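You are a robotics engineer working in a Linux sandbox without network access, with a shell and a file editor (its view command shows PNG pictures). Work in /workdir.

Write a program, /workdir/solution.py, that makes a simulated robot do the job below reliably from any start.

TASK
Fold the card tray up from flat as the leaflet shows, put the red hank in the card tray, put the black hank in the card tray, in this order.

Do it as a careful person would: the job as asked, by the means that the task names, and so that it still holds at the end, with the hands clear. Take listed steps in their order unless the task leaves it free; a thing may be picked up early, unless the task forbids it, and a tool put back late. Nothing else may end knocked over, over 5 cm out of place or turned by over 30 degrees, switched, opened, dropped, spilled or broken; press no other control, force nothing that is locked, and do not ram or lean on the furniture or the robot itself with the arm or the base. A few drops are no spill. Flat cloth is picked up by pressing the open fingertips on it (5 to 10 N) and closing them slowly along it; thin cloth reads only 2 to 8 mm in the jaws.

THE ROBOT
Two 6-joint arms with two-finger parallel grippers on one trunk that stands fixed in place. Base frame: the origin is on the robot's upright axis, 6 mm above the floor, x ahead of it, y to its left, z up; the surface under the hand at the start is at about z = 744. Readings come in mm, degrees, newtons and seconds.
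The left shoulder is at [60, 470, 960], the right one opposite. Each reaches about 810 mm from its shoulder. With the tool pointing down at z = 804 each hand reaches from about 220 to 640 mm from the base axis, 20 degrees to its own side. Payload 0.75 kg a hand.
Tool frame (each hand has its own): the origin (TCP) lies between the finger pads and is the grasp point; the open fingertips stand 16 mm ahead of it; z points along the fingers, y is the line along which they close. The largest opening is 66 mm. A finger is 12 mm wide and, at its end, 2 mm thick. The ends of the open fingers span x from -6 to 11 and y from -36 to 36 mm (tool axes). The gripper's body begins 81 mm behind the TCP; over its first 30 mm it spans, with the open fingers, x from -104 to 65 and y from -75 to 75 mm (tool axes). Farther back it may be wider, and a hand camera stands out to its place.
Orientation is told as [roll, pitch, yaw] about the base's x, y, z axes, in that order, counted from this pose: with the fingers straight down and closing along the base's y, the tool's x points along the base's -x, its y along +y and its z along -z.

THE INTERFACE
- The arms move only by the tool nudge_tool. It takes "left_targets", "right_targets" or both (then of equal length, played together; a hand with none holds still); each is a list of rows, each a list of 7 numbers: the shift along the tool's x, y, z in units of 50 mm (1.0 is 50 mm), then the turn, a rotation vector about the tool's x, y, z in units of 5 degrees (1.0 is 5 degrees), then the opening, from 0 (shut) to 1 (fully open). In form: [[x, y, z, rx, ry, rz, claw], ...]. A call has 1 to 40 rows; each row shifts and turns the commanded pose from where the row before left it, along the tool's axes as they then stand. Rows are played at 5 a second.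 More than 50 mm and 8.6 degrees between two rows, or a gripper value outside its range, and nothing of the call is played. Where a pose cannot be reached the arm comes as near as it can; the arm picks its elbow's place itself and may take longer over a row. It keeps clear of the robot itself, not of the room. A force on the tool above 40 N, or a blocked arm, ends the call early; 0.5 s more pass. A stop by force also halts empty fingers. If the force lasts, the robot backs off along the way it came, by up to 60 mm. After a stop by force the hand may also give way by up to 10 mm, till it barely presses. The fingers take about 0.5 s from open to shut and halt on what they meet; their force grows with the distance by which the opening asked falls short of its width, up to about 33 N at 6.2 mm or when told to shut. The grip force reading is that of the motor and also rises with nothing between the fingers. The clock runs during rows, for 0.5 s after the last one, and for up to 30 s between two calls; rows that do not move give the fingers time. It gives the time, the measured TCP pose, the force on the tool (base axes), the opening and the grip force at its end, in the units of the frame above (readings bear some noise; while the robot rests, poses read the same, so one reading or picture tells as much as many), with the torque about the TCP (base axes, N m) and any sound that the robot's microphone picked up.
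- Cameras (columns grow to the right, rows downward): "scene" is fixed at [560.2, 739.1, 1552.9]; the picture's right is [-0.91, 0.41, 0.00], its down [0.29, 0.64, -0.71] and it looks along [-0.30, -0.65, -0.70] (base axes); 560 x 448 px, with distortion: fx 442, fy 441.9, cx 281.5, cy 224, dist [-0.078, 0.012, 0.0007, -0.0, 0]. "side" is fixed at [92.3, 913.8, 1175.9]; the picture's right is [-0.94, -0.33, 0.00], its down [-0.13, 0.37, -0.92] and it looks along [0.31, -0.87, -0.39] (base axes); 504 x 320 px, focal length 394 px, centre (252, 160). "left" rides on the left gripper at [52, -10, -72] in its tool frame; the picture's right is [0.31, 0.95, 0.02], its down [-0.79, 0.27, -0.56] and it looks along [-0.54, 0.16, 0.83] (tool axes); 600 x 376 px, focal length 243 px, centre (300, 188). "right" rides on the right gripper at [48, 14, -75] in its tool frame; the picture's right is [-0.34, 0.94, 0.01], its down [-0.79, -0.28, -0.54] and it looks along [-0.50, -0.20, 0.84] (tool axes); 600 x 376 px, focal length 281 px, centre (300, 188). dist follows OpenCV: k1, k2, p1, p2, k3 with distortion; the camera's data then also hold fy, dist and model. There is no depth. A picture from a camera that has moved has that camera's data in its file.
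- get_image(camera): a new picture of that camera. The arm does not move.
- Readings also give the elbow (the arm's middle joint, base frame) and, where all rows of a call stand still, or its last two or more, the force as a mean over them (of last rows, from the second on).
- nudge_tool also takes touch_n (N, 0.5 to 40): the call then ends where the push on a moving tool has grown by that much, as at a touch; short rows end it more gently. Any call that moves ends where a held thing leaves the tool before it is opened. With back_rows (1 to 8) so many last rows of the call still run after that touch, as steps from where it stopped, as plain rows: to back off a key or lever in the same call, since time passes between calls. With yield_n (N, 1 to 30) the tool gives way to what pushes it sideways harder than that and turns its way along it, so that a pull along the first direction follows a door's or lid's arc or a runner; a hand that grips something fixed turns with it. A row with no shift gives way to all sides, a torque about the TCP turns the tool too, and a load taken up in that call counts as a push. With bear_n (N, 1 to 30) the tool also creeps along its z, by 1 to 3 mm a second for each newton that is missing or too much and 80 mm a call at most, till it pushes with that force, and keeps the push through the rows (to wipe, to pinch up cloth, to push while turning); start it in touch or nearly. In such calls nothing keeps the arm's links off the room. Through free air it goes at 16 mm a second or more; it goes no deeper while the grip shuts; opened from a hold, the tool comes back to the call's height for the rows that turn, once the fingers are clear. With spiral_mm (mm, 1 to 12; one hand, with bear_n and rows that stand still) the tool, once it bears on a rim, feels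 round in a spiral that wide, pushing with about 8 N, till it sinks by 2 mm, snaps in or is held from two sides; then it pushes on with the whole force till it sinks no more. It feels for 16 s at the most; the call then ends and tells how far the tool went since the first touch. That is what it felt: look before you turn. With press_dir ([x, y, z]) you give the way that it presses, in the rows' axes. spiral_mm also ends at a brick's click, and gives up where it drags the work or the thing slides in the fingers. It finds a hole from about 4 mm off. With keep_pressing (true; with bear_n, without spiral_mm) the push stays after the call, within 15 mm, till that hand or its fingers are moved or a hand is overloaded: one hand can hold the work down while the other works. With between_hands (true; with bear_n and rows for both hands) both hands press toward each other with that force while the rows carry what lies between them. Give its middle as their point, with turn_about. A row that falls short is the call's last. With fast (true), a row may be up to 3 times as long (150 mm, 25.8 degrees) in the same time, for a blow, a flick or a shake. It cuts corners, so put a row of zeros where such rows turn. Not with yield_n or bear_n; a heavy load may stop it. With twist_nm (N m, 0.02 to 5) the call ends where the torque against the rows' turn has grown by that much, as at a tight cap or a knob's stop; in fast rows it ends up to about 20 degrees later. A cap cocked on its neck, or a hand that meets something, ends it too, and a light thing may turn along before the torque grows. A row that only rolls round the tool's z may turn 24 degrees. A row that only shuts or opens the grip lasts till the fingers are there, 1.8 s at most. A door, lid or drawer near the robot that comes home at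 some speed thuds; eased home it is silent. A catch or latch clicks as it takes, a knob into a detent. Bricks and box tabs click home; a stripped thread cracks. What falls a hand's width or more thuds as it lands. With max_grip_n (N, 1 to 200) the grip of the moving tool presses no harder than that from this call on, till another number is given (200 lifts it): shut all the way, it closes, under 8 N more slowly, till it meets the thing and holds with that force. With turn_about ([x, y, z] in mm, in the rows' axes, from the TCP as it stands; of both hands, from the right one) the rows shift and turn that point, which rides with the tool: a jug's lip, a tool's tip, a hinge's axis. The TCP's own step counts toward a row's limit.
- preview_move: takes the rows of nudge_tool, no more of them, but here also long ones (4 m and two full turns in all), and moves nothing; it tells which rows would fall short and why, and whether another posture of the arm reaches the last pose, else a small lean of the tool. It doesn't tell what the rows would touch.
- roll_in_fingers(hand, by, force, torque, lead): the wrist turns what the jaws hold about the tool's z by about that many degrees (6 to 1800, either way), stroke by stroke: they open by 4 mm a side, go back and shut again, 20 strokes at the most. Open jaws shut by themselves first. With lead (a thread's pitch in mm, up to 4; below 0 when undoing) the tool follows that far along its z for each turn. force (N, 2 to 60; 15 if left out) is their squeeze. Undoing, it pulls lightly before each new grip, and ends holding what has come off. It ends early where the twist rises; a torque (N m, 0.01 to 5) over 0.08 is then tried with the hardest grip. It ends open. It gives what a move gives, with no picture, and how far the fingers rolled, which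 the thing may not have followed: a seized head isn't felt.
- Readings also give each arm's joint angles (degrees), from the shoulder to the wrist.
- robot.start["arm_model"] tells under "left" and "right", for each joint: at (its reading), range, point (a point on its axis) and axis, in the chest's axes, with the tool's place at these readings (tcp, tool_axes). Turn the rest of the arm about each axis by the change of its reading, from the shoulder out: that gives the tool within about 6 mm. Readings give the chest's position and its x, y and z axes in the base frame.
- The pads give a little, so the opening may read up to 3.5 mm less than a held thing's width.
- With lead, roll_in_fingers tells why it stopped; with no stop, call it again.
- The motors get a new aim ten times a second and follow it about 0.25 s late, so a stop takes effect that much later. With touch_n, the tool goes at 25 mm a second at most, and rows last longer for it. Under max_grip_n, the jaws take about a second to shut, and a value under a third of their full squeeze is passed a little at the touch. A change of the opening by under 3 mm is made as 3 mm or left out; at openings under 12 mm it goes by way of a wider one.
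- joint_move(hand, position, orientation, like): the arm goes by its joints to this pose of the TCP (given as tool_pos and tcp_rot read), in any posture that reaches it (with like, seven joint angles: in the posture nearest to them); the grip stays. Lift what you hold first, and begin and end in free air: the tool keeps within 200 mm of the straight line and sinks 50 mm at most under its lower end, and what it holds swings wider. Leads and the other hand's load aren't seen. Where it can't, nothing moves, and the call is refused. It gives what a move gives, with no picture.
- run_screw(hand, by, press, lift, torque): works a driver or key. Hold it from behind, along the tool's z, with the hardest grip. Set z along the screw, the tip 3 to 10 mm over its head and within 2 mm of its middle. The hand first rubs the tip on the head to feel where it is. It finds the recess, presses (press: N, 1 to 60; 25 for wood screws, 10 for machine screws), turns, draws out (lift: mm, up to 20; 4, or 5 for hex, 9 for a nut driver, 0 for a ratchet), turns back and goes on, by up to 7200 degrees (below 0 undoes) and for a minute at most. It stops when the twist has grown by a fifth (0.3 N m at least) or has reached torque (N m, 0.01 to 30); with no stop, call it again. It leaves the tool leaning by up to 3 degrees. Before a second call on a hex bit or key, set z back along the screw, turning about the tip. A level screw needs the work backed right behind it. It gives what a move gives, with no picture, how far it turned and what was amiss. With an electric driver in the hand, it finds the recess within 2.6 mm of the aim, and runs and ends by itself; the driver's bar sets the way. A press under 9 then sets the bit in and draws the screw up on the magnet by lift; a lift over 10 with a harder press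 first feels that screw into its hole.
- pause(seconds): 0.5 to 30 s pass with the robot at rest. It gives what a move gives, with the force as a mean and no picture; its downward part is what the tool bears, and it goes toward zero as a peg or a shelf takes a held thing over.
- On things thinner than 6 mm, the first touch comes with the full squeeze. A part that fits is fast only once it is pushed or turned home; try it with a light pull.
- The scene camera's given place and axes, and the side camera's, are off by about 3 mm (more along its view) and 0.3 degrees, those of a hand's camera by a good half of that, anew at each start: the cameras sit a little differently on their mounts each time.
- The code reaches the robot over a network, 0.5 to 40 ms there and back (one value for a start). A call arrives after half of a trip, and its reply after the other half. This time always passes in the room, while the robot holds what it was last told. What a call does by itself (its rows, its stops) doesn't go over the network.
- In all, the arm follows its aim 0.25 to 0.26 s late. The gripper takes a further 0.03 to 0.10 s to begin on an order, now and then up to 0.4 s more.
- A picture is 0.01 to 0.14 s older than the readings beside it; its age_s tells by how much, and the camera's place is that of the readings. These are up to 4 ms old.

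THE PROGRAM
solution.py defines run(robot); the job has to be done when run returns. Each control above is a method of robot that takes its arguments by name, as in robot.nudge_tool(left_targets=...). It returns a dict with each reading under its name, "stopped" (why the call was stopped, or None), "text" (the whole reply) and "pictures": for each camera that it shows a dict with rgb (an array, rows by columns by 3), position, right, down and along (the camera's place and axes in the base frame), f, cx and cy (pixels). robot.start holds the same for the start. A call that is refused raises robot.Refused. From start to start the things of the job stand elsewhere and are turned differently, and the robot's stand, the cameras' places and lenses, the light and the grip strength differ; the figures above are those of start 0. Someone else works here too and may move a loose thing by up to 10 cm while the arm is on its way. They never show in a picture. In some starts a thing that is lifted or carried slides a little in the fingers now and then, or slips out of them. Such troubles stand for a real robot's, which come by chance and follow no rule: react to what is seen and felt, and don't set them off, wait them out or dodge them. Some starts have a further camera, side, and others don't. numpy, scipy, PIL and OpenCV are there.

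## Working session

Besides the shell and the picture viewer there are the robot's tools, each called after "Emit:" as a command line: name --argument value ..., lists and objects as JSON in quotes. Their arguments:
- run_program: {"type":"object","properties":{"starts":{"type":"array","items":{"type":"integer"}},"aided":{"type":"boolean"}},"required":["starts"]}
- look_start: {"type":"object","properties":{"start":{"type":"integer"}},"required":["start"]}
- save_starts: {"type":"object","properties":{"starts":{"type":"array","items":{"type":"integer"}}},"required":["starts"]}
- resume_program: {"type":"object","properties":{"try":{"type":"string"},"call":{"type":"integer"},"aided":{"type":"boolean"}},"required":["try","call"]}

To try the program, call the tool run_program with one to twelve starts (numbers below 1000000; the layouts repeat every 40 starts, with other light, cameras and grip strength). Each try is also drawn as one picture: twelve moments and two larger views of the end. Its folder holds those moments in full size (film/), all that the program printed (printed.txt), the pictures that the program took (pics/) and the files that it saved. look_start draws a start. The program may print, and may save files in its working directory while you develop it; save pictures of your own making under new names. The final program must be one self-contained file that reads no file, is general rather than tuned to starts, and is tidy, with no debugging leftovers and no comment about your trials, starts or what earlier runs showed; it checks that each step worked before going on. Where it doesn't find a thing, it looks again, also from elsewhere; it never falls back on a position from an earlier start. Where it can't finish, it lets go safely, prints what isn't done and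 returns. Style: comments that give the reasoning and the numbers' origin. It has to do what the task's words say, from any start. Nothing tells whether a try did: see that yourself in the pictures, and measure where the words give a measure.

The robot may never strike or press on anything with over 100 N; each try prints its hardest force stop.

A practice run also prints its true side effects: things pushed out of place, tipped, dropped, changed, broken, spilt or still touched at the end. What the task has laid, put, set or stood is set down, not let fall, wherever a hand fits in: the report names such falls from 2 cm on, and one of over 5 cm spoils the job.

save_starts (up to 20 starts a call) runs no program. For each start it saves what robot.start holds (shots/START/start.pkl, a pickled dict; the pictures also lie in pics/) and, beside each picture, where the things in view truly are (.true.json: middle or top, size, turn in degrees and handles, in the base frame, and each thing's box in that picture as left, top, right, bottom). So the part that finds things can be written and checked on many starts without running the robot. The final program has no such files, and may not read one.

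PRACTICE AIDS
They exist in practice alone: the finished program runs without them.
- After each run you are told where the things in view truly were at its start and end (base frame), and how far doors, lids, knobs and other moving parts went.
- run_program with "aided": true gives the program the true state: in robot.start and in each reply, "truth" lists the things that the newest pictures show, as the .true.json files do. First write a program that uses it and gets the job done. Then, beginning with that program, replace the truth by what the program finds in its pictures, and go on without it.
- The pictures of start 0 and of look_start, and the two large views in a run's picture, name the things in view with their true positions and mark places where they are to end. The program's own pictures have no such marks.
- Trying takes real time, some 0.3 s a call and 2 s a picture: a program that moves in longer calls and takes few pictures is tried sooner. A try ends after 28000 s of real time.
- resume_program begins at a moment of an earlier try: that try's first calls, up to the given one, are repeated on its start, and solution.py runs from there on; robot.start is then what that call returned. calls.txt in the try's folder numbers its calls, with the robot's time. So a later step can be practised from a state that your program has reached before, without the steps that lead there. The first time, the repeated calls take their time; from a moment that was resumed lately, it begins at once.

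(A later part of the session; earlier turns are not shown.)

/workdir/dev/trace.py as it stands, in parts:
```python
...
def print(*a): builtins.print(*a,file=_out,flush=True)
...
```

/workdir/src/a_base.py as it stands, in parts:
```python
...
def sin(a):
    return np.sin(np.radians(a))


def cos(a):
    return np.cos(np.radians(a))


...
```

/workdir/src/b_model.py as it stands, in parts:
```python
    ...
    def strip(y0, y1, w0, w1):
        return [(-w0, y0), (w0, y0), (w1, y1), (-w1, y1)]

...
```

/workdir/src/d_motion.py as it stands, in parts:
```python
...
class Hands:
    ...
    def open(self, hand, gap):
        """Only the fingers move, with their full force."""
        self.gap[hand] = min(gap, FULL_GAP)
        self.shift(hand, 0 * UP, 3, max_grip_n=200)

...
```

```bash
cd /workdir && cat src/h_fold.py src/i_pack.py; cat mk.py s.sh o.sh dev/trace.py
```

```text
# ---------------------------------------------------------------- folding
# A crease that is held for some seconds keeps about 0.6 of its angle, and none goes past 140 degrees. So walls
# and ears are overbent to 140 and then stand at nearly 85 by themselves.

WALL_UP, EAR_IN, FLAP_UP, END_SHUT = 68, 58, 28, 76  # the least angles at which the next step works
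HOLD_FORCE = 22  # with it the tray withstands a push of about 11 N


class Folder(Eyes):
    """Folds the tray as the leaflet shows: long walls, ears, end flaps up, end flaps over and in."""

    def __init__(self, robot):
        super().__init__(robot)
        self.locked = set()  # the ends whose tabs have clicked home
        self.in_vain = Counter()  # how often a hand has failed to lift a long wall, by (side, end)

    def go(self, end, pose, rows, step, **options):
        """Move a hand through the poses that a pose function gives for each row of arguments."""
        self.move({HAND_AT[end]: [pose(self.x, end, *row) for row in rows]}, step, **options)

    def stand_by(self, *ends):
        self.travel({HAND_AT[end]: standing_by(self.x, end) for end in ends}, self.level())

    def approach(self, end, pose, *row):
        """Hover over a pose and look from there: someone may have moved the tray meanwhile."""
        self.travel({HAND_AT[end]: pose(self.x, end, *row)}, self.level())
        if self.look() > 25:
            raise Failed('the tray has moved')

    def make_room(self, needs, options):
        """Choose how to do a step, the earlier option the rather, and draw the tray to where there is room for it."""
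        hanks = list(self.hanks.values())
        places, cost = free_places(self.x, self.footprint, hanks)
        grips = [(end, side) for side in SIGNS for end in SIGNS if self.x[WALL[side]] > WALL_UP]

        def worth(needs):  # 4 mm of room are needed, and up to 15 are welcome
            mm = room(self.x, needs, places, hanks)
            return np.minimum(mm - 4, 0) + 0.2 * np.minimum(mm, 15)

        ways = np.array([worth(lambda x: needs(x, *option)) - 0.1 * k for k, option in enumerate(options)])
        best = 0
        if grips:
            handles = np.array([worth(lambda x: [(end, pinching(x, end, side, 44))]) for end, side in grips])
            handles = np.minimum(handles, handles[:, :1])
            score = ways.max(0) + 0.25 * worth(reach_needs) * (len(self.locked) < 2) - cost
            score[1:] += np.minimum(handles.max(0), 0)[1:] - 3
            best = score.argmax()
            if best:
                self.draw(*grips[handles[:, best].argmax()], places[best])
        return options[ways[:, best].argmax()]

    def pinch(self, end, side):
        self.go(end, pinching, [(side, 44, -15), (side, 44, 10), (side, 20)] + [(side, 0)] * 4, 10)
        if not 0.8 < self.opening(HAND_AT[end]) < 6:
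            raise Failed('the long wall is not between the fingers')

    def unpinch(self, end, side):
        self.ease(HAND_AT[end])
        self.go(end, pinching, [(side, 30), (side, 30), (side, 40, -20)], 10)

    def draw(self, end, side, place):
        """Draw the tray over the table by a standing wall."""
        self.stand_by(-end)
        self.approach(end, pinching, side, 44)
        self.pinch(end, side)
        self.x[PLACE] = place
        self.go(end, pinching, [(side, 0)], 8)
        self.unpinch(end, side)
        self.stand_by(end)
        self.look()

    def holds(self, hand):
        return hand + '_still pressing with' in self.reply and self.force(hand)[2] > HOLD_FORCE / 2

    def hold(self, end, across, along, lean=25, brace=0.0):
        """Press the card down with shut fingers, and lean against a coming push with `brace` N across the tray."""
        hand = HAND_AT[end]
        if self.holds(hand) and np.linalg.norm(to_tray(self.x, self.tip(hand)) - (across, along, 0)) < 20:
            return
        if end * (along - to_tray(self.x, self.tip(HAND_AT[-end]))[1]) < 130 or self.holds(HAND_AT[-end]):
            self.stand_by(-end)
        self.approach(end, holding, across, along, lean)
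        self.go(end, holding, [(across, along, lean)], 12)
        way = self.give(hand) @ -UP
        self.bear(hand, -HOLD_FORCE * UP, way, 0 * UP, 8)
        self.bear(hand, -HOLD_FORCE * UP, way, self.sideways(hand, rot_z(self.x[2])[:, 0] * brace), 8,
                  keep_pressing=True)
        if not self.holds(hand) or to_tray(self.x, self.tip(hand))[2] > 12:
            raise Failed('the tray is not held down')

    def most_push(self, end, along):
        """The hardest push (N) across the tray that a hand can give, `along` mm from the middle toward it."""
        return MOST_TWIST / max(1, abs(end * to_tray(self.x, shoulder(HAND_AT[end]))[1] - along))

    def raise_wall(self, *sides):
        options = [(side, end, along) for side in sides for along in (45, 70, 15, -15, -45, -75) for end in SIGNS]
        options.sort(key=lambda option: (self.in_vain[option[:2]], self.most_push(*option[1:]) < 16))
        side, end, along = self.make_room(wall_needs, options)
        for push in (14, 14, 16, 18, 18, 18):
            if self.x[WALL[side]] < 20 or self.unsure:
                self.hold(-end, -25 * side, end * (along - 32), brace=7 * side)
                self.approach(end, prising, side, end * along, 14)
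            if self.x[WALL[side]] >= 20:  # a fingertip fits behind the edge
                break
            self.prise(end, side, end * along, min(push, self.most_push(end, along)))
        else:
            self.in_vain[side, end] += 1
            raise Failed('the edge of the long wall would not lift')
        self.hold(-end, -10 * side, end * (along - 80), brace=3 * side)
        self.sweep(end, side, end * along)
        self.stand_by(end)
        self.look()

    def prise(self, end, side, along, push):
        """Lift a wall's edge by friction: push it toward its crease, and carry it up along its arc.

        A finger cannot get under card that lies flat. The first lift breaks the stiff crease; the wall then
        rests at some degrees, and the next lift has a better hold and goes higher.
        """
        hand, finger, height, start = HAND_AT[end], end * side, self.x[SIZE[2]], max(0, self.x[WALL[side]])
        push, goal = (push, 24) if start < 4 else (push / 2, 50)

        def way(angle):
            return rot_z(self.x[2]) @ outward(side, angle)

        def press(angle, by):
            # The waist's share of the push is set by its lead; the robot keeps up the share along the arm.
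            force = 3.5 * way(angle + 90) - push * way(angle)  # some 3.5 N bend the crease
            by, radial = by + self.sideways(hand, force), np.cross(self.across(hand), UP)
            if abs(force @ radial) > 0.3 * push:
                self.bear(hand, 0.85 * force, radial * (force @ radial), by, 5)
            else:
                self.shift(hand, by, 5)

        self.go(end, prising, [(side, along, 14, 8)], 12)
        self.go(end, prising, [(side, along, 7, 3)], 4)
        self.go(end, prising, [(side, along, 2, 1), (side, along, 0, -1)], 3)
        edge = self.tip(hand, finger)
        self.expect(WALL[side], start)
        self.shift(hand, self.give(hand) @ (-2 * UP - 3 * way(0)), 4)
        self.shift(hand, self.sideways(hand, -0.7 * push * way(0)), 6)
        press(0, 0 * UP)
        crease, angle = self.tip(hand, finger) - height * way(start), start
        for _ in range(18 if (edge - self.tip(hand, finger)) @ way(0) < 18 else 0):
            press(angle + 3, (5 if angle < 20 else 8) * way(angle + 93))
            arm = self.tip(hand, finger) - crease
            angle = np.degrees(np.arctan2(arm[2], arm @ way(0)))
            if arm @ way(angle) < 0.8 * height or self.force(hand)[2] < -12:  # slipped over the edge, or caught
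                break
            if angle > goal:
                self.wait(4)
                self.expect(WALL[side], 0.55 * angle)
                self.shift(hand, self.sideways(hand, 0 * UP) + 12 * way(0) - 5 * UP, 12)
                break
        self.move({hand: [shifted(self.pose(hand), 12 * way(angle) + 5 * UP)]}, 5)

    def sweep(self, end, side, along):
        """Overbend a long wall whose edge is off the table."""
        start = min(self.x[WALL[side]], 80)
        self.approach(end, sweeping, side, along, start, 10)
        self.go(end, sweeping, [(side, along, start, 10)], 12)
        self.go(end, sweeping, [(side, along, start), (side, along, start + 12)], 6)
        self.expect(WALL[side], 83)
        for ear in (EAR[side, -1], EAR[side, 1]):
            self.x[ear], self.drift[ear] = -6, 4  # they meet the flaps, and are bent back a little
        for angle in (*np.arange(start + 26, 110, 17), 120, 135, 141, 142):
            self.go(end, sweeping, [(side, along, angle)], 5, firm=True)
        self.wait(8)
        self.go(end, sweeping, [(side, along, 110), (side, along, 80, 8)], 8)

    def turn_ear(self, end, side):
        """Turn an ear in between the fingers. Merely pushed, it would fold its wall instead."""
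        hand, height = HAND_AT[end], self.x[SIZE[2]]
        self.make_room(ear_needs, [(end,)])
        self.hold(-end, *flap_hold(self.x, -end))
        start = np.clip(self.x[EAR[side, end]], 0, 90)
        self.approach(end, straddling, side, start, 48)
        self.expect(EAR[side, end], start)
        self.go(end, straddling, [(side, start, 48, height + 15), (side, start, 48, height - 10), (side, start, 20)]
                + [(side, angle, 6) for angle in start + np.arange(0, 46, 15)], 10)
        self.go(end, straddling, [(side, angle, 6) for angle in np.linspace(start + 45, 120, 6)[1:]], 10)
        self.go(end, straddling, [(side, 135, 6)], 8)
        self.go(end, straddling, [(side, 142, 0)] * 3, 8)
        if self.opening(hand) > 0.8:
            self.expect(EAR[side, end], 82)
            self.wait(5)
        self.go(end, straddling, [(side, 140, 14), (side, 135, 14), (side, 120, 18), (side, 100, 24), (side, 85, 30),
                                  (side, 85, 30, height + 25), (side, 85, FULL_GAP, height + 50)], 12)
        self.look()

    def raise_flap(self, end):
        """One hand rolls the tray up by a long wall, so that a finger of the other gets under the flap's hem."""
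        hand, other = HAND_AT[end], HAND_AT[-end]
        side = self.make_room(flap_needs, [(end, side) for side in SIGNS])[1]
        self.travel({hand: wedging(self.x, end, side, -15, 4)}, self.level())
        self.approach(-end, pinching, side, 44)
        self.pinch(-end, side)
        self.go(end, wedging, [(side, -15, 4)], 12)
        self.x[WALL[side]] = 86
        self.expect(OUTER[end], 40)
        self.go(-end, pinching, [(side, 0, 25, roll) for roll in (0, 8, 16)], 8)
        self.go(end, wedging, [(side, 16, 5)], 8)
        self.go(-end, pinching, [(side, 0, 25, roll) for roll in (8, 0)], 8)
        self.shift(other, self.give(other) @ UP * -16, 5)
        self.go(end, wedging, [(side, 22, angle) for angle in range(12, 93, 10)], 8)
        self.wait(5)
        self.go(end, wedging, [(side, 22, 70), (side, 22, 55), (side, 22, 42), (side, -25, 42)], 10)
        self.unpinch(-end, side)
        self.stand_by(end)
        self.look()

    def close_end(self, end):
        """Roll the flap over the ears and lock it. An end stays upright only once its tabs are in their slots."""
        height, stood = self.x[SIZE[2]], self.x[OUTER[end]] > END_SHUT
        self.make_room(tuck_needs, [(end,)])
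        self.hold(-end, *floor_hold(self.x, -end))
        self.clicks = 0
        if stood:
            self.approach(end, squeezing, height + 10, 50, 8)
            self.go(end, squeezing, [(height + 10, 50, 8), (20, 46, 4)], 8)
        else:
            for side in SIGNS:
                if self.x[WALL[side]] < 83:
                    self.right_wall(end, side)
            self.roll_over(end)
        self.squeeze(end)
        self.stand_by(end)
        self.look()
        if self.x[OUTER[end]] > END_SHUT:
            self.x[[TOP[end], INNER[end]]] = 89  # inside the tray they do not show in its outline
            self.seat(end)
            if self.clicks or stood:
                self.locked.add(end)
                creases = [OUTER[end], TOP[end], INNER[end], EAR[-1, end], EAR[1, end], *WALL.values()]
                self.x[creases], self.drift[creases] = 89, 0

    def right_wall(self, end, side):
        """Push a long wall upright. The ear of a wall that leans out sticks up, and jams the inner wall."""
        self.approach(end, righting, side, 22)
        self.go(end, righting, [(side, 12 + self.x[SIZE[2]] * cos(self.x[WALL[side]]))], 12)
        self.go(end, righting, [(side, 0)], 5)
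        self.go(end, righting, [(side, 0)] * 2, 5, firm=True)
        self.wait(2)
        self.go(end, righting, [(side, 14)], 5)

    def roll_over(self, end):
        outer, curl = self.x[OUTER[end]], self.x[TOP[end]] + self.x[INNER[end]]
        curled = curl > 75  # it has been rolled over before, and has sprung open
        entry = outer, outer - 98 + curl, 42, curled, 34
        self.approach(end, tucking, *entry)
        self.go(end, tucking, [entry], 12)
        for crease in (OUTER[end], TOP[end], INNER[end]):
            self.expect(crease, 50)
        self.go(end, tucking, [(a, a - 85 + curl, 42, curled) for a in np.linspace(outer + 3, 86, 4)], 10)
        # The finger slides toward the crease as it pushes, so that the ears are pressed down, not inward. Close
        # to it, the push bends the top's first crease fully, which later lets the tabs sink into their slots.
        for outer, bent, along in ((90, 20, 42), (90, 45, 42), (89, 65, 41), (85, 80, 38), (85, 95, 34), (85, 110, 28),
                                   (86, 122, 20), (87, 135, 14), (88, 150, 17)):
            if bent > curl:
                self.go(end, tucking, [(outer, bent, along, bent > 70)], 6)
            if np.linalg.norm(self.force(HAND_AT[end])) > 28:
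                raise Failed('the inner wall jams')
        self.wait(3)
        self.go(end, tucking, [(88, 145, 30, True), (89, 150, self.x[SIZE[2]] - 12, True)], 6)

    def squeeze(self, end):
        hand = HAND_AT[end]
        # The tabs scrape over the floor for the last 20 degrees, and only slide if the fingers rise meanwhile.
        for row in ((20, 24), (22, 19), (24, 14), (25, 10), (25, 0), (25, 0)):
            self.go(end, squeezing, [row], 1)
        for up in (25, 21, 17, 13, 9):  # a light grip, stroking down, draws the tabs into their slots
            if self.clicks < 2:
                self.go(end, squeezing, [(up, 0)], 1, max_grip_n=8)
        if self.opening(hand) < 3 * PLY:
            self.expect(OUTER[end], 88)
        self.ease(hand)
        self.open(hand, 18)
        self.go(end, squeezing, [(25, 18, 2), (self.x[SIZE[2]] + 20, 24, 4)], 8)

    def seat(self, end):
        """Press on a closed end, so that its tabs go fully into their slots; harder if they have not clicked."""
        hand = HAND_AT[end]
        self.stand_by(-end)
        self.approach(end, seating, 12)
        self.go(end, seating, [(12,), (5,)], 6)
        for force in (12, 18, 25):
            self.bear(hand, -force * UP, self.give(hand) @ -UP, 0 * UP, 14)
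            if self.clicks >= 2:
                break
        self.stand_by(end)
# ---------------------------------------------------------------- the whole job

class Packer(Folder):
    """Folds the tray and lays the hanks in it."""

    def __init__(self, robot):
        super().__init__(robot)
        self.packed = {}  # colour -> where that hank lies in the tray (tray axes)

    def in_tray(self, colour):
        """Note a hank as packed if it was last seen with both ends inside the walls."""
        middle, heading = self.hanks[colour]
        ends = to_tray(self.x, vec(*middle, 0) + np.outer(SIGNS, 52 * rot_z(heading)[:, 0]))
        if (abs(ends[:, :2]) < self.x[SIZE][1::-1] / 2 - 10).all():
            self.packed[colour] = ends.mean(0)
            del self.hanks[colour]
        return colour in self.packed

    def pack(self, colour):
        self.seek(colour)
        self.look()
        if self.in_tray(colour):
            return
        end = 1 if self.hanks[colour][0][1] > 0 else -1
        hand = HAND_AT[end]
        sides = [-1 if place[0] > 0 else 1 for place in self.packed.values()] or [1, -1]
        side = self.make_room(hank_needs, [(end, side) for side in sides])[1]
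        self.park(HAND_AT[-end])
        self.pick(end, colour)
        width = self.opening(hand)
        self.travel({hand: laying(self.x, end, side, width)[:2] + (0,)}, self.level(), carrying=True)
        if self.look() > 8:
            self.travel({hand: laying(self.x, end, side, width)[:2] + (0,)}, self.level(), carrying=True)
        goal = laying(self.x, end, side, width)[:2] + (0,)
        self.move({hand: [shifted(goal, 28 * UP)]}, 10, carrying=True)
        for touch in (6, 10):  # the first touch may be no more than a brush against the wall
            if self.pose(hand)[0][2] > goal[0][2] + 3:
                self.move({hand: [goal]}, 5, carrying=True, touch_n=touch)
        self.open(hand, width + 12)
        self.hanks[colour] = self.tip(hand)[:2], self.x[2] + 90
        self.back_out(hand)
        self.seek(colour)
        self.look()
        if not self.in_tray(colour):
            raise Failed(f'the {colour} hank does not lie inside the walls')

    def pick(self, end, colour):
        hand = HAND_AT[end]

        def grip():
            poses = [grasping(self.x, end, self.hanks[colour], spin, lean) for lean in (0, 10, 20, 30) for spin in (0, 180)]
            # Upright if that is in reach, and with the bulkier side of the hand away from the leaflet.
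            leaflet = unit(self.footprint.mean(0) + (280, 0) - self.hanks[colour][0])
            return max(poses, key=lambda pose: min(15, room(self.x, lambda x: [(end, pose)], np.zeros((1, 3)), [])[0])
                       - 100 * pose[1][2, 2] + pose[1][:2, 0] @ leaflet)

        for _ in range(3):  # a last look from just above it; the camera looks backward
            before, pose = self.hanks[colour][0], lifted(grip(), self.level())
            self.travel({hand: reachable(hand, shifted(pose, 30 * pose[1][:, 0]))}, self.level())
            if not self.spot(colour, self.shoot(hand)):
                raise Failed(f'the {colour} hank is not where it was seen')
            if np.linalg.norm(self.hanks[colour][0] - before) < 20:
                break
        self.move({hand: [lifted(grip(), self.level()), lifted(grip(), self.x[3] + 45)]}, 12)
        self.move({hand: [grip()]}, 6, touch_n=8)
        self.open(hand, 0)
        if not 25 < self.opening(hand) < 60 or self.tip(hand)[2] > self.x[3] + 22:
            self.open(hand, FULL_GAP)
            raise Failed(f'the {colour} hank is not between the fingers')

    def back_out(self, hand):
        """Out along the fingers: they taper, so that way they catch on nothing."""
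        pose = self.pose(hand)
        rise = np.clip(self.level() - self.tip(hand)[2], 0, 60)
        self.move({hand: [shifted(pose, pose[1][:, 2] * rise / min(pose[1][2, 2], -0.7))]}, 10)

    def let_go(self):
        """After a mishap: stop pushing, set down what is carried, and take the hands off the work."""
        for hand in sorted(SIDE, key=self.holds):
            with suppress(Failed, self.robot.Refused):
                self.ease(hand)
                if self.carries(hand):
                    drop = self.tip(hand)[2] - self.x[3] - 6
                    self.move({hand: [shifted(self.pose(hand), -drop * UP)]}, 5, touch_n=8)
                if self.opening(hand) > self.gap[hand] + 0.8:
                    self.open(hand, self.opening(hand) + 14)
                self.back_out(hand)
            with suppress(Failed, self.robot.Refused):
                self.stand_by(SIDE[hand])

    def to_do(self):
        """The steps that are left, by what was last seen, in the leaflet's and the task's order."""
        x, steps = self.x, []
        if self.footprint is None:
            steps.append(('find the blank', self.survey, ()))
        flat = [side for side in SIGNS if x[WALL[side]] < WALL_UP]
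        if flat:
            begun = [side for side in flat if x[WALL[side]] > 4]
            steps.append((f'raise {len(flat)} long wall(s)', self.raise_wall, begun or flat))
        ends = [end for end in (1, -1) if end not in self.locked]
        steps += [(f'turn in the {HAND_AT[end]} {name} ear', self.turn_ear, (end, side)) for end in ends
                  for side, name in ((-1, 'front'), (1, 'back')) if x[EAR[side, end]] < EAR_IN and x[OUTER[end]] < 15]
        steps += [(f'raise the {HAND_AT[end]} flap', self.raise_flap, (end,)) for end in ends if x[OUTER[end]] < FLAP_UP]
        steps += [(f'close the {HAND_AT[end]} end', self.close_end, (end,)) for end in reversed(ends)]
        return steps + [(f'put the {colour} hank in', self.pack, (colour,))
                        for colour in ('red', 'black') if colour not in self.packed]

    def work(self):
        """Do the first step that is left, over and over. Each ends with a look, so one that failed comes again."""
        tries, upset = Counter(), False
        while self.to_do() and tries[self.to_do()[0][0]] < 5:
            tries[self.to_do()[0][0]] += 1
            try:
                if upset and self.footprint is not None:
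                    self.park()
                    self.doubt()
                    self.look()
                upset = False
                _, step, arguments = self.to_do()[0]
                step(*arguments)
            except (Failed, self.robot.Refused) as why:
                print(f'While trying to {self.to_do()[0][0]}: {why}')
                upset = True
                self.let_go()
        if self.to_do():
            self.let_go()
            print('Not done: ' + '; '.join(what for what, _, _ in self.to_do()))
        with suppress(Failed, self.robot.Refused):
            self.park()


def run(robot):
    Packer(robot).work()
"""python mk.py [stop=STEP] [from=RUN:CALL] [x=dev/file.py] [final]"""
import sys,glob,pickle
o=dict(a.split('=') if '=' in a else (a,1) for a in sys.argv[1:])
s=''.join(open(f).read() for f in sorted(glob.glob('/workdir/src/*.py')))
if 'final' not in o:
    snap,n=None,0
    if 'from' in o:
        r,n=o['from'].split(':'); n=int(n); snap=pickle.load(open(f'/workdir/runs/{r}/snaps.pkl','rb'))[n]
    s+=f"\nN0={n}; STOP={o.get('stop')!r}; SNAP={snap!r}\n"+open('/workdir/dev/trace.py').read()
    if 'x' in o: s+=open(o['x']).read()
compile(s,'s','exec'); open('/workdir/solution.py','w').write(s)
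#!/bin/bash
# s.sh RUNPREFIX : one-paragraph summary per start
for d in /workdir/runs/$1*; do python3 - $d <<'PY'
import sys,re
o=[]
for l in open(sys.argv[1]+'/out.txt'):
    l=l.rstrip()
    if l.startswith('=='):
        n=re.match(r'== (\w+)',l).group(1); c=re.search(r'call (\d+)',l).group(1)
        o.append({'survey':'S','raise_wall':'W'+c,'prise':'p','sweep':'s','draw':'d','turn_ear':'E'+c,'raise_flap':'F'+c,'close_end':'C'+c,'pack':'P'+c,'pick':'k','let_go':''}[n])
    elif l.startswith('While'): o.append('<'+l.split(': ',1)[1][:70]+'>')
    elif '>>' in l and 'touch' not in l and 'passed its' not in l: o.append('*'*l.count('click') if 'click' in l else '{'+l[6:90]+'}')
    elif l.startswith(('END','Not','Trace')) or 'Error' in l: o.append('\n   '+l[:130])
print(sys.argv[1].split('_')[-1],' '.join(o))
PY
done
#!/bin/bash
# o.sh [-v] [run...] : compact log
v=0; [ "$1" = -v ] && { v=1; shift; }
for d in ${@:-$(ls /workdir/runs | tail -1)}; do f=$(ls -d /workdir/runs/$d* | head -1)/out.txt
if [ $v = 1 ]; then sed -E 's/^(look [0-9]+ \[[^]]*\] \[[^]]*\]).*\|/\1 |/' $f | cut -c1-150; else grep -v '^ [0-9]' $f | cut -c1-170; fi; done

# ======== dev harness (logs only)
import builtins,pickle,time,traceback
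np.set_printoptions(precision=0,suppress=True,linewidth=200)
_out=open('out.txt','w'); _t0=time.time()
def print(*a): builtins.print(*a,file=_out,flush=True)
def I(v): return '['+' '.join(f'{a:.0f}' for a in np.ravel(v))+']'
SH={'front wall':('F',7),'back wall':('B',8),'left front ear':('lf',10),'left back ear':('lb',12),'right front ear':('rf',9),'right back ear':('rb',11),'left outer wall':('Lo',16),'left wall top':('Lt',17),'left inner wall':('Li',18),'right outer wall':('Ro',13),'right wall top':('Rt',14),'right inner wall':('Ri',15)}
class Spy:
    def __init__(s,robot):
        s.robot=robot; s.Refused=robot.Refused; s.start=robot.start; s.T={}; s.log=[]; s.n=N0; s.take(s.start); s.last={}
    def take(s,r):
        for t in r.pop('truth',[]): s.T[t['name']]=t
        if 'left_tool_pos' in r: s.r={k:v for k,v in r.items() if k not in('pictures','truth','text','arm_model')}
    def __getattr__(s,name):
        def f(**kw):
            r=getattr(s.robot,name)(**kw); s.n+=1; s.take(r)
            if name=='get_image':
                p=dict(r['pictures'][kw['camera']]); p['png']=cv2.imencode('.png',p.pop('rgb'))[1]
                s.log.append(dict(cam=kw['camera'],pic=p,r=s.r,T=dict(s.T),n=s.n,x=s.w.x.copy()))
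            else:
                ex=[l for l in r['text'].split('\n') if not l.startswith(('time','left_','right_','chest','left joints','right joints','truth','stops so far')) and 'as much as was asked' not in l]
                if ex: print('   >>',s.n,[e.replace('approached as far as the arm can','')[:150] for e in ex])
            return r
        return f
    def state(s,full=False):
        if 'card tray' not in s.T: return ''
        c=s.T['card tray']; now={v:round(s.T['card tray '+k]['now']) for k,(v,i) in SH.items() if 'card tray '+k in s.T}
        now['|']=f"{c['centre'][0]:.0f},{c['centre'][1]:.0f} y{(c['yaw']+180)%180-90:.0f}"+(f" t{c['tilt']}" if c['tilt'] else '')
        o=' '.join(f'{k}{v}' for k,v in now.items() if (v if full else v!=s.last.get(k,0))); s.last=now
        return o
class Traced(Packer):
    def note(s,tag,h): print(f' {s.robot.n} {h[0]} {tag}',I(to_tray(s.x,s.tip(h))),'f'+I(s.force(h)@rot_z(s.x[2])),f'g{s.opening(h):.1f}',s.robot.state())
    def go(s,end,pose,rows,step,**k):
        try: Packer.go(s,end,pose,rows,step,**k)
        finally: g=pose(s.x,end,*rows[-1]); s.note(pose.__name__[:5]+I(rows[-1])+' e'+I((s.pose(HAND_AT[end])[0]-g[0])@rot_z(s.x[2])),HAND_AT[end])
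    def shift(s,h,by,rows,**k):
        try: Packer.shift(s,h,by,rows,**k)
        finally: s.note('bear' if 'bear_n' in k else 'shift',h)
    def fitted(s,shots,x):
        r=Packer.fitted(s,shots,x); s.fits.append(round(r[1],2)); return r
    def look(s):
        s.fits=[]
        try: return Packer.look(s)
        finally: print(f'look {s.robot.n}',s.fits,I(s.x[:3]),' '.join(f'{v}{s.x[i]:.0f}' for v,i in SH.values() if abs(s.x[i])>.5),' TRUE',s.robot.state(True))
    def spot(s,c,shots):
        r=Packer.spot(s,c,shots); t=s.robot.T.get(c+' hank')
        print('spot',s.robot.n,c,r and (I(s.hanks[c][0]),round(s.hanks[c][1])%180),t and (I(t['centre']),t['yaw']%180,t['tilt'])); return r
    def make_room(s,needs,options):
        r=Packer.make_room(s,needs,options); print('room',needs.__name__,r,I(room(s.x,lambda x:needs(x,*r),s.x[None,PLACE],list(s.hanks.values())))); return r
def _wrap(name):
    def f(s,*a):
        if name in _TOP: SNAPS[s.robot.n]=pickle.dumps({k:v for k,v in s.__dict__.items() if k not in('robot','reply')})
        print(f"== {name}{I(np.hstack(a)) if a and name not in('pack','pick') else a} call {s.robot.n} t={s.reply['time']:.0f} real={time.time()-_t0:.0f}")
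        if name==STOP: raise KeyboardInterrupt
        getattr(Packer,name)(s,*a)
        if name=='survey': print('   ',s.x[:7].round(1).tolist(),s.x[43:].round(1).tolist(),s.robot.T.get('card tray'))
    setattr(Traced,name,f)
_TOP=('survey','raise_wall','turn_ear','raise_flap','close_end','pack'); SNAPS={}
for _n in _TOP+('draw','prise','sweep','pick','let_go'): _wrap(_n)
def run(robot):
    spy=Spy(robot); spy.start.setdefault('pictures',{})
    try:
        w=spy.w=Traced(spy)
        if SNAP: w.__dict__.update(pickle.loads(SNAP))
        experiment(w) if 'experiment' in globals() else w.work()
        print(f"END call {spy.n} t={w.reply['time']:.0f} real={time.time()-_t0:.0f}",spy.state(True))
    except KeyboardInterrupt: pass
    except Exception: print(traceback.format_exc())
    finally: pickle.dump(dict(log=spy.log),open('log.pkl','wb')); pickle.dump(SNAPS,open('snaps.pkl','wb'))
```

```bash
cd /workdir && ls runs | tail -12; bash s.sh 056; cat ed.py; cat dev/show2.py; cat tmp/hk2.py
```

```text
053_start37
053_start7
054_start1
055_start1
056_start1
056_start13
056_start17
056_start24
056_start29
056_start33
056_start37
056_start5
start1 S W31 p p s W121 d p p p s E234 E259 E274 E299 F314 F337 d C373 {407 ['stopped in row 4 (right hand): the held thing left the tool; the commanded pos} {414 ['stopped in row 5 (right hand): the held thing left the tool; the commanded pos} ** C439 {467 ['stopped in row 7 (left hand): the held thing left the tool; the commanded pose} ** P494 k P533 k <the black hank is nowhere to be seen>  P633 <the black hank is nowhere to be seen>  P706 
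   END call 743 t=1069 real=985 F89 B89 lf90 lb90 rf90 rb90 Lo90 Lt83 Li96 Ro90 Rt84 Ri96 |402,-58 y11
start13 S W31 p p s W120 p p s E215 E239 E254 E279 F294 F317 C339 {372 ['stopped in row 2 (right hand): the held thing left the tool; the commanded pos} {374 ['stopped in row 4 (right hand): the held thing left the tool; the commanded pos} {379 ['stopped in row 7 (right hand): the held thing left the tool; the commanded pos} {381 ['stopped in row 9 (right hand): the held thing left the tool; the commanded pos} ** C409 {431 ['stopped in row 1 (left hand): the held thing left the tool; the commanded pose} {433 ['stopped in row 2 (left hand): the held thing left the tool; the commanded pose} {435 ['stopped in row 4 (left hand): the held thing left the tool; the commanded pose} {442 ['stopped in row 6 (left hand): the held thing left the tool; the commanded pose} ** P468 k P508 k <a place is out of the right arm's reach>  P545 
   END call 558 t=852 real=891 F89 B89 lf90 lb90 rf90 rb90 Lo90 Lt84 Li96 Ro90 Rt83 Ri97 |391,23 y-6
start17 S W31 p p p s W140 d p s E225 E250 E265 E290 F305 F328 d C364 {397 ['stopped in row 2 (right hand): the held thing left the tool; the commanded pos} ** C430 ** P486 k P525 k 
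   END call 566 t=851 real=863 F89 B89 lf90 lb90 rf90 rb90 Lo90 Lt84 Li96 Ro90 Rt84 Ri96 |368,-42 y8
start24 S W31 p p p p p p <the edge of the long wall would not lift>  W145 p p s W236 d p p s E345 d E383 E398 E423 F438 F461 C483 {505 ['stopped in row 2 (right hand): the held thing left the tool; the commanded pos} {507 ['stopped in row 2 (right hand): the held thing left the tool; the commanded pos} {515 ['stopped in row 7 (right hand): the held thing left the tool; the commanded pos} ** C542 ** P596 k P636 k 
   END call 676 t=1015 real=1036 F89 B89 lf90 lb90 rf90 rb90 Lo90 Lt84 Li95 Ro90 Rt83 Ri96 |384,-5 y9
start29 S W31 p p s W121 d p s E206 d E244 E259 E284 F299 F322 C344 <stopped in row 7 (right hand): the force on the tool passed its limit >  C401 <stopped in row 11 (right hand): the force on the tool passed its limit>  C468 d ** C557 <stopped in row 11 (left hand): the force on the tool passed its limit >  C604 {624 ['stopped in row 2 (left hand): the held thing left the tool; the commanded pose} {626 ['stopped in row 2 (left hand): the held thing left the tool; the commanded pose} {628 ['stopped in row 4 (left hand): the held thing left the tool; the commanded pose} ** P660 k P699 k 
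   END call 741 t=1100 real=1127 F89 B89 lf90 lb90 rf90 rb90 Lo90 Lt83 Li96 Ro90 Rt84 Ri96 |356,-58 y2
start33 S W31 p s W102 d p p s E204 E228 E243 E268 F283 F306 C328 ** C392 ** P447 k P487 k 
   END call 527 t=814 real=841 F89 B89 lf90 lb90 rf90 rb90 Lo90 Lt84 Li96 Ro90 Rt84 Ri96 |349,-3 y-1
start37 S W31 p p s W119 d p p s E220 d E258 E273 d E311 d F349 F372 d C408 d ** C487 d ** P557 k P596 d k 
   END call 651 t=964 real=933 F90 B89 lf90 lb90 rf90 rb90 Lo90 Lt83 Li96 Ro90 Rt84 Ri96 |442,-32 y-6
start5 S W31 p s W102 d p p s E203 E227 E242 E267 F282 F305 C327 {360 ['stopped in row 2 (right hand): the held thing left the tool; the commanded pos} ** C393 {416 ['stopped in row 2 (left hand): the held thing left the tool; the commanded pose} ** P449 k P488 k 
   END call 529 t=826 real=833 F89 B89 lf90 lb90 rf90 rb90 Lo90 Lt84 Li96 Ro90 Rt84 Ri96 |379,11 y-1
def rep(f,a,b,n=1):
    p='/workdir/src/'+f if '/' not in f else '/workdir/'+f
    s=open(p).read(); assert s.count(a)>=1,(f,a); assert n==0 or s.count(a)==n,(f,a,s.count(a)); open(p,'w').write(s.replace(a,b))
def cut(f,a,b,new):
    p='/workdir/src/'+f if '/' not in f else '/workdir/'+f
    s=open(p).read(); i=s.index(a); j=s.index(b,i) if b else len(s); open(p,'w').write(s[:i]+new+s[j:])
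"""python dev/show2.py RUN:n[crbo] ...   (o = true outline)"""
exec(open('/workdir/dev/off.py').read())
def some(run,want):
    """yields log entries with shots, for calls where want(d)"""
    D=pickle.load(open(f'/workdir/runs/{run}/log.pkl','rb'))['log']; pal={}
    for k,d in enumerate(D):
        if want(d) or k<40 or k%7==0:
            p=dict(d['pic']); p['rgb']=cv2.imdecode(p.pop('png'),1); sh=Shot(d['cam'],p,d['r'],pal)
            if want(d): yield dict(d,pic=p,shot=sh)
if __name__=='__main__':
    A=[a.split(':') for a in sys.argv[1:]]; C={}; ims=[]
    for r in {r for r,_ in A}:
        ns={int(a.rstrip('crbo')) for q,a in A if q==r}; C[r]={d['n']:d for d in some(r,lambda d:d['n'] in ns)}
    for r,a in A:
        d=C[r][int(a.rstrip('crbo'))]; sh=d['shot']; im=d['pic']['rgb'].copy()
        if 'o' in a: x=d['x'].copy(); x[7:19]=x_true(d['T'])[7:19]; im=overlay(sh,im,x)
        cv2.putText(im,r[9:]+':'+a+' '+d['cam'],(4,16),0,.55,(255,255,0)); ims.append(im)
        if a[-1]=='c': ims.append(np.dstack([np.uint8(sh.card*127+128)]*3))
        if a[-1] in 'rb': ims.append(np.dstack([np.uint8(np.clip(sh.cord['red' if a[-1]=='r' else 'black'],0,1)*255)]*3))
    sheet(ims,cols=min(len(ims),4 if len(ims)>6 else 2 if len(ims)==4 else 3),w=450 if len(ims)>6 else 560,h=290 if len(ims)>6 else 360)
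__name__='x'
exec(open('/workdir/dev/show2.py').read())
R=[]
def ev(tag,sh,x,T):
    for c in ('red','black'):
        t=T.get(c+' hank')
        if not t or t['centre'][2]>x[3]+25: continue
        sc,m,h=find_hank(sh,x,c); d=(m-t['centre'][:2])@rot_z(t['yaw'])[:2,:2]
        R.append((tag,sh.name,c,sc,*d,(h-t['yaw']+90)%180-90,*m))
t0=time.time()
for s in range(40):
    st=load(s); T=truth(s); x=x_true(T)
    for n,p in st['pictures'].items(): ev(s,Shot(n,p,st,{}),x,T)
print((time.time()-t0)/len(R))
for r,n0 in (('051_start2',448),('051_start3',557),('051_start7',718),('051_start1',999)):
    for d in some(r,lambda d:d['n']<34 or n0<d['n']<n0+110):
        x=d['x'] if d['n']>34 else x_true(d['T'])
        ev(f"{r}:{d['n']}",d['shot'],x,d['T'])
pickle.dump(R,open('tmp/hk.pkl','wb'))
for c in ('red','black'):
  for cam in ('scene','side','left','right'):
    Q=[r for r in R if r[1]==cam and r[2]==c]; ok=[r[3] for r in Q if np.hypot(r[4],r[5])<60]; bad=[r[3] for r in Q if np.hypot(r[4],r[5])>=60]
    b=np.arange(.4,1.01,.05); print(c,cam,'true',np.histogram(ok,b)[0],'false',np.histogram(bad,b)[0])
print([(r[0],r[1],r[2],round(float(r[3]),2),round(r[7]),round(r[8])) for r in R if r[3]>.68 and np.hypot(r[4],r[5])>=60])
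for cam in ('scene','side','left','right'):
    E=np.abs([r[4:7] for r in R if r[1]==cam and r[3]>.66 and np.hypot(r[4],r[5])<60 and (cam[0]=='s' or (isinstance(r[0],str) and int(r[0].split(':')[1])>34))]); print(cam,len(E),np.percentile(E,[50,90,100],axis=0).round(0).tolist())
print([(r[0],r[2],round(float(r[3]),2),np.round(r[4:7]).tolist()) for r in R if r[0] in('051_start7:729','051_start2:554','051_start3:633','051_start2:534','051_start3:613','051_start2:459') and r[3]>.4])
```

```bash
cd /workdir && bash o.sh -v 056_start24 | head -150
```

```text
== survey() call 0 t=0 real=0
spot 31 red ('[255 285]', 97) ('[251 288 760]', 98.0, 0)
spot 31 black ('[616 -350]', 113) ('[615 -343 760]', 109.0, 0)
    [407.4, -31.7, 43.6, 748.0, 212.1, 149.0, 56.0] [-0.6, -0.5, 0.2, 3.8, -1.6, 3.6, 1.3, 0.2, -0.2, -5.7, 0.4, -1.9] {'name': 'card tray', 'centre':
== raise_wall[-1 1] call 31 t=49 real=39
room wall_needs (-1, -1, 45) [26]
look 36 [0.98] [407 -32 44] |406,-26 y44
 37 l holdi[25 -13 25] e[1 0 0] [26 -13 6] f[-0 -2 1] g0.0 
 38 l bear [27 -12 4] f[-0 4 20] g0.0 
 39 l bear [27 -12 4] f[8 8 22] g0.0 
look 44 [0.98] [407 -32 44] |406,-26 y44
== prise[-1 -1 -45 14] call 44 t=68 real=62
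 45 r prisi[-1 -45 14 8] e[-3 -2 0] [-115 -50 16] f[0 0 2] g66.0 
 46 r prisi[-1 -45 7 3] e[4 -2 1] [-101 -50 12] f[-3 -0 1] g66.0 
 47 r prisi[-1 -45 0 -1] e[-3 -1 1] [-102 -50 8] f[-7 -1 8] g66.0 
 48 r shift [-101 -50 8] f[-9 -1 8] g66.0 
 49 r shift [-100 -50 8] f[-8 0 6] g66.0 
 50 r bear [-97 -49 7] f[-16 1 12] g66.0 
 51 r bear [-97 -47 8] f[-12 0 6] g66.0 
 52 r bear [-97 -47 8] f[-16 0 1] g66.0 
 53 r bear [-97 -46 9] f[-13 -0 -0] g66.0 
 54 r bear [-66 -50 25] f[-4 -0 0] g66.0 
look 60 [0.99] [407 -32 44] |406,-26 y44
== prise[-1 -1 -45 14] call 60 t=86 real=88
 61 r prisi[-1 -45 14 8] e[-2 -2 1] [-115 -51 17] f[1 0 1] g66.0 
 62 r prisi[-1 -45 7 3] e[3 -4 1] [-102 -52 12] f[-3 1 1] g66.0 
 63 r prisi[-1 -45 0 -1] e[-2 0 1] [-101 -48 8] f[-8 -2 8] g66.0 
 64 r shift [-101 -48 8] f[-12 -2 11] g66.0 
 65 r shift [-101 -48 8] f[-13 1 10] g66.0 
 66 r bear [-100 -49 8] f[-11 0 11] g66.0 
 67 r bear [-97 -47 8] f[-13 1 6] g66.0 
 68 r bear [-97 -43 8] f[-16 1 2] g66.0 
 69 r bear [-97 -40 9] f[-15 1 1] g66.0 
 70 r bear [-66 -40 24] f[-3 0 1] g66.0 
look 76 [0.99] [407 -33 44] |406,-27 y44
== prise[-1 -1 -45 16] call 76 t=104 real=115
 77 r prisi[-1 -45 14 8] e[-3 -2 0] [-115 -51 17] f[-0 0 1] g66.0 
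 78 r prisi[-1 -45 7 3] e[4 -3 1] [-101 -52 12] f[-3 1 1] g66.0 
 79 r prisi[-1 -45 0 -1] e[-1 0 1] [-100 -48 8] f[-5 -0 4] g66.0 
 80 r shift [-99 -48 8] f[-8 0 4] g66.0 
 81 r shift [-99 -48 8] f[-5 -0 4] g66.0 
 82 r bear [-97 -45 7] f[-17 1 14] g66.0 
 83 r bear [-97 -46 7] f[-15 0 12] g66.0 
 84 r bear [-97 -46 7] f[-18 0 2] g66.0 
 85 r bear [-97 -45 9] f[-17 1 1] g66.0 
 86 r bear [-70 -45 25] f[-2 0 0] g66.0 
look 92 [0.99] [407 -33 44] |406,-27 y44
== prise[-1 -1 -45 18] call 92 t=122 real=143
 93 r prisi[-1 -45 14 8] e[-1 -3 1] [-114 -51 17] f[-0 -1 1] g66.0 
 94 r prisi[-1 -45 7 3] e[3 -1 1] [-103 -49 12] f[-3 1 2] g66.0 
 95 r prisi[-1 -45 0 -1] e[-2 -2 1] [-100 -50 8] f[-8 0 7] g66.0 
 96 r shift [-99 -50 8] f[-8 -0 7] g66.0 
 97 r shift [-98 -50 8] f[-7 1 4] g66.0 
 98 r bear [-97 -45 7] f[-19 0 15] g66.0 
 99 r bear [-97 -45 7] f[-15 1 9] g66.0 
 100 r bear [-97 -44 7] f[-18 0 2] g66.0 
 101 r bear [-96 -42 8] f[-17 0 1] g66.0 
 102 r bear [-60 -46 25] f[-2 0 1] g66.0 
look 108 [0.99] [407 -33 44] |406,-27 y44
== prise[-1 -1 -45 18] call 108 t=141 real=167
 109 r prisi[-1 -45 14 8] e[-2 -2 0] [-114 -50 16] f[0 -0 1] g66.0 
 110 r prisi[-1 -45 7 3] e[3 -3 1] [-102 -51 13] f[-3 -0 2] g66.0 
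 111 r prisi[-1 -45 0 -1] e[-1 -0 1] [-100 -49 8] f[-6 -1 5] g66.0 
 112 r shift [-99 -49 8] f[-8 -0 6] g66.0 
 113 r shift [-99 -49 8] f[-9 0 9] g66.0 
 114 r bear [-97 -44 7] f[-18 0 16] g66.0 
 115 r bear [-97 -44 7] f[-17 -0 12] g66.0 
 116 r bear [-97 -45 7] f[-17 1 4] g66.0 
 117 r bear [-97 -41 8] f[-19 0 1] g66.0 
 118 r bear [-82 -44 16] f[-1 0 -1] g66.0 
look 124 [0.99] [407 -33 44] |406,-27 y44
== prise[-1 -1 -45 18] call 124 t=159 real=191
 125 r prisi[-1 -45 14 8] e[-2 -1 0] [-114 -49 16] f[0 1 1] g66.0 
 126 r prisi[-1 -45 7 3] e[3 -3 0] [-102 -52 12] f[-3 1 1] g66.0 
 127 r prisi[-1 -45 0 -1] e[-1 -1 1] [-99 -49 8] f[-7 -1 6] g66.0 
 128 r shift [-99 -50 8] f[-11 -1 10] g66.0 
 129 r shift [-98 -50 8] f[-6 1 4] g66.0 
 130 r bear [-97 -46 7] f[-19 1 17] g66.0 
 131 r bear [-97 -43 7] f[-17 0 7] g66.0 
 132 r bear [-97 -41 7] f[-16 1 2] g66.0 
 133 r bear [-97 -38 9] f[-19 -0 1] g66.0 
 134 r bear [-66 -43 27] f[-3 -0 0] g66.0 
While trying to raise 2 long wall(s): the edge of the long wall would not lift
== let_go() call 135 t=176 real=210
 138 l shift [23 -8 4] f[2 4 4] g0.0 
look 145 [0.99] [407 -33 44] |406,-27 y44
== raise_wall[-1 1] call 145 t=193 real=226
room wall_needs (1, 1, 45) [37]
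look 150 [0.98] [407 -33 44] |406,-27 y44
 151 r holdi[-25 13 25] e[-3 -1 -2] [-28 11 4] f[1 1 2] g0.0 
 152 r bear [-28 12 3] f[-1 -1 21] g0.0 
 153 r bear [-28 11 3] f[2 3 21] g0.0 
look 158 [0.98] [407 -33 43] |406,-27 y44
== prise[1 1 45 13] call 158 t=209 real=241
 159 l prisi[1 45 14 8] e[2 2 0] [114 50 17] f[1 -2 1] g65.9 
 160 l prisi[1 45 7 3] e[0 1 0] [105 49 11] f[-0 1 1] g65.9 
 161 l prisi[1 45 0 -1] e[4 -0 3] [102 48 10] f[1 5 7] g65.7 
 162 l shift [102 47 10] f[3 9 16] g65.7 
 163 l shift [102 45 9] f[10 9 17] g66.0 
 164 l shift [102 45 10] f[14 8 15] g66.0 
 165 l shift [98 45 9] f[11 -1 7] g66.0 
 166 l shift [98 46 9] f[15 -7 0] g66.0 
 167 l shift [96 47 9] f[13 -8 -3] g66.0 |405,-28 y44
 168 l shift [96 48 12] f[14 -7 -4] g66.0 B3 |404,-28 y45
 169 l shift [95 48 15] f[13 -8 -5] g66.0 B7
 170 l shift [94 49 20] f[14 -10 -5] g66.0 B12
 171 l shift [93 49 23] f[14 -9 -6] g66.0 B15
 172 l shift [92 49 28] f[13 -8 -4] g66.0 B20 |403,-28 y45
 173 l shift [87 49 37] f[14 -4 -2] g66.0 B30
 175 l shift [97 54 41] f[-0 4 2] g65.9 B13
look 181 [0.98] [405 -33 45] |403,-28 y45
== prise[1 1 45 13] call 181 t=242 real=276
 182 l prisi[1 45 14 8] e[0 -0 4] [111 48 20] f[1 -0 0] g65.9 
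 183 l prisi[1 45 7 3] e[1 -0 -1] [104 48 10] f[-0 0 2] g65.9 
 184 l prisi[1 45 0 -1] e[7 -1 2] [103 47 10] f[1 5 13] g65.5 
 185 l shift [103 46 9] f[4 6 15] g66.0 
 186 l shift [103 46 10] f[4 5 15] g66.0 
 187 l shift [103 45 9] f[8 7 16] g66.0 
 188 l shift [103 45 9] f[8 2 8] g66.0 
 189 l shift [99 47 9] f[6 -4 4] g66.0 
 190 l shift [95 49 9] f[7 -8 0] g66.0 
 191 l shift [94 49 12] f[7 -7 -2] g66.0 B16
 192 l shift [93 49 15] f[7 -7 -2] g66.0 B20
 193 l shift [90 50 23] f[8 -9 -2] g66.0 B28
 194 l shift [87 51 27] f[7 -7 -3] g66.0 B34
 195 l shift [82 51 34] f[8 -6 -2] g66.0 B42
 196 l shift [78 52 37] f[6 -6 -2] g66.0 B48
 198 l shift [90 55 39] f[0 3 0] g66.0 B32
look 204 [0.98] [405 -33 45] |403,-28 y45
 206 r shift [-28 10 4] f[-2 0 3] g0.0 
look 211 [0.99] [405 -33 45] |403,-28 y45
 212 r holdi[-10 -35 25] e[-1 -2 1] [-11 -37 7] f[1 0 1] g0.0 
 213 r bear [-13 -37 3] f[-1 -1 22] g0.0 
 214 r bear [-13 -37 3] f[-3 1 22] g0.0 
== sweep[1 1 45] call 214 t=290 real=322
look 219 [0.98] [405 -33 45] |403,-28 y45
 220 l sweep[1 45 25 10] e[2 -0 1] [101 46 12] f[-1 -1 1] g65.9 
 221 l sweep[1 45 37] e[5 3 -6] [90 50 12] f[1 -2 -3] g62.1 B29
 222 l sweep[1 45 51] e[7 1 -3] [86 47 25] f[2 1 -4] g54.0 B43
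 223 l sweep[1 45 68] e[9 -0 -1] [77 46 35] f[5 4 -4] g49.7 B59
 224 l sweep[1 45 85] e[-1 0 -1] [54 46 43] f[5 1 -4] g49.7 B86
 225 l sweep[1 45 102] e[6 -0 -0] [48 46 46] f[6 -1 -6] g49.8 B95
 226 l sweep[1 45 120] e[-5 -3 8] [25 42 50] f[4 4 0] g49.7 B122
 227 l sweep[1 45 135] e[-6 -4 8] [14 42 43] f[4 3 6] g49.4 B136 lb-2 rb-2
 228 l sweep[1 45 141] e[-6 -4 8] [11 42 40] f[3 2 10] g49.0 B141 lb-11 rb-11
 229 l sweep[1 45 142] e[-6 -3 5] [10 43 36] f[0 -4 13] g48.8 B144 lb-20 rb-20
 231 l sweep[1 45 80 8] e[-3 13 -17] [63 59 25] f[-1 -5 -2] g48.8 B86 lb-12 rb-12
look 236 [0.98] [405 -33 45] |403,-28 y45
== raise_wall[-1] call 236 t=322 real=359
== draw[1 1 389 -19 13] call 236 t=322 real=360
```

```bash
cd /workdir && cat > tmp/pr.py <<'EOF'
import re,glob,sys,numpy as np
for d in sorted(sum([glob.glob(f'/workdir/runs/{p}*') for p in sys.argv[1:]],[])):
    try: L=open(d+'/out.txt').read().split('\n')
    except: continue
    pl=None;out=[];st={}
    for i,l in enumerate(L):
        m=re.match(r'look \d+ \[.*?\] \[(.*?)\](.*)TRUE(.*)',l)
        if m: pl=np.array(m.group(1).split(),float); st=dict((a,int(b)) for a,b in re.findall(r'\b([FB])(-?\d+)',m.group(3) if m.group(3).strip() else m.group(2)))
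        m=re.match(r'== prise\[(.*?)\]',l)
        if m and pl is not None:
            end,side,along,push=map(float,m.group(1).split())
            a=np.radians(pl[2]); X=np.array([np.cos(a),np.sin(a)]); Y=np.array([-X[1],X[0]])
            tip=pl[:2]+side*130*X+along*Y; r=tip-(60,470*end); R=np.linalg.norm(r); r/=R
            k='F' if side<0 else 'B'
            after=None
            for l2 in L[i+1:]:
                m=re.match(r'look \d+ \[.*?\] \[(.*?)\](.*)TRUE(.*)',l2)
                if m: after=dict((a,int(b)) for a,b in re.findall(r'\b([FB])(-?\d+)',m.group(3) if m.group(3).strip() else m.group(2))).get(k,0); break
            out.append((k,int(end),round(float(-side*X@r),2),round(R),int(push),st.get(k,0),after))
    print(d.split('/')[-1]); last=None
    for o in out:
        if o[:2]!=last: print('\n   ' if last else '   ',o[0],o[1],'radial',o[2],'R',o[3],end=': ')
        last=o[:2]; print(f'{o[4]}N {o[5]}>{o[6]}',end=', ')
    print()
EOF
python tmp/pr.py 053 054 055 056
```

```text
053_start1
    F 1 radial -0.06 R 646: 14N 0>0, 14N 0>0, 14N 0>0, 14N 0>0, 14N 0>None, 
053_start13
    F 1 radial 0.61 R 422: 14N 0>15, 14N 15>36, 
    B -1 radial -0.61 R 619: 14N 0>9, 14N 9>30, 
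053_start16
    B 1 radial -0.36 R 464: 14N 0>0, 14N 0>13, 14N 13>30, 
    F -1 radial 0.61 R 450: 14N 0>11, 14N 11>30, 
053_start17
    B 1 radial -0.07 R 504: 14N 0>0, 14N 0>0, 16N 0>0, 14N 0>0, 14N 0>0, 14N 0>0, 14N 0>None, 
053_start24
    F -1 radial 1.0 R 426: 14N 0>0, 14N 0>0, 16N 0>0, 18N 0>21, 18N 21>34, 
    B 1 radial -0.56 R 593: 14N 0>12, 14N 12>38, 16N 38>41, 18N 41>42, 18N 42>43, 18N 43>47, 14N 86>86, 
053_start29
    B -1 radial -0.33 R 510: 14N 0>9, 14N 9>24, 
053_start37
    F 1 radial 0.6 R 554: 14N 0>3, 14N 3>33, 
053_start7
    B 1 radial -0.62 R 534: 14N 0>15, 14N 15>26, 
    F -1 radial 0.54 R 482: 14N 0>43, 
054_start1

055_start1

056_start1
    F -1 radial 0.89 R 400: 14N 0>1, 14N 1>28, 
    B -1 radial -0.86 R 591: 14N 0>3, 14N 3>14, 16N 14>28, 
056_start13
    B -1 radial -0.66 R 601: 14N 0>9, 14N 9>31, 
    F 1 radial 0.61 R 420: 14N 0>10, 14N 10>31, 
056_start17
    B 1 radial -0.07 R 504: 14N 0>2, 14N 2>11, 15N 11>27, 
    F -1 radial 0.68 R 398: 14N 0>22, 
056_start24
    F -1 radial 1.0 R 425: 14N 0>0, 14N 0>0, 16N 0>0, 18N 0>0, 18N 0>0, 18N 0>0, 
    B 1 radial -0.07 R 561: 13N 0>13, 13N 13>26, 
    F -1 radial 0.69 R 430: 14N 0>9, 14N 9>28, 
056_start29
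    B -1 radial -0.34 R 509: 14N 0>11, 14N 11>30, 
    F 1 radial 0.42 R 500: 14N 0>22, 
056_start33
    F 1 radial 0.86 R 460: 14N 0>24, 
    B 1 radial -0.73 R 610: 14N 0>13, 14N 13>30, 
056_start37
    F 1 radial 0.6 R 554: 14N 0>0, 14N 0>32, 
    B -1 radial -0.73 R 633: 14N 0>11, 14N 11>32, 
056_start5
    F 1 radial 0.78 R 430: 14N 0>24, 
    B 1 radial -0.75 R 606: 14N 0>10, 14N 10>32, 
```

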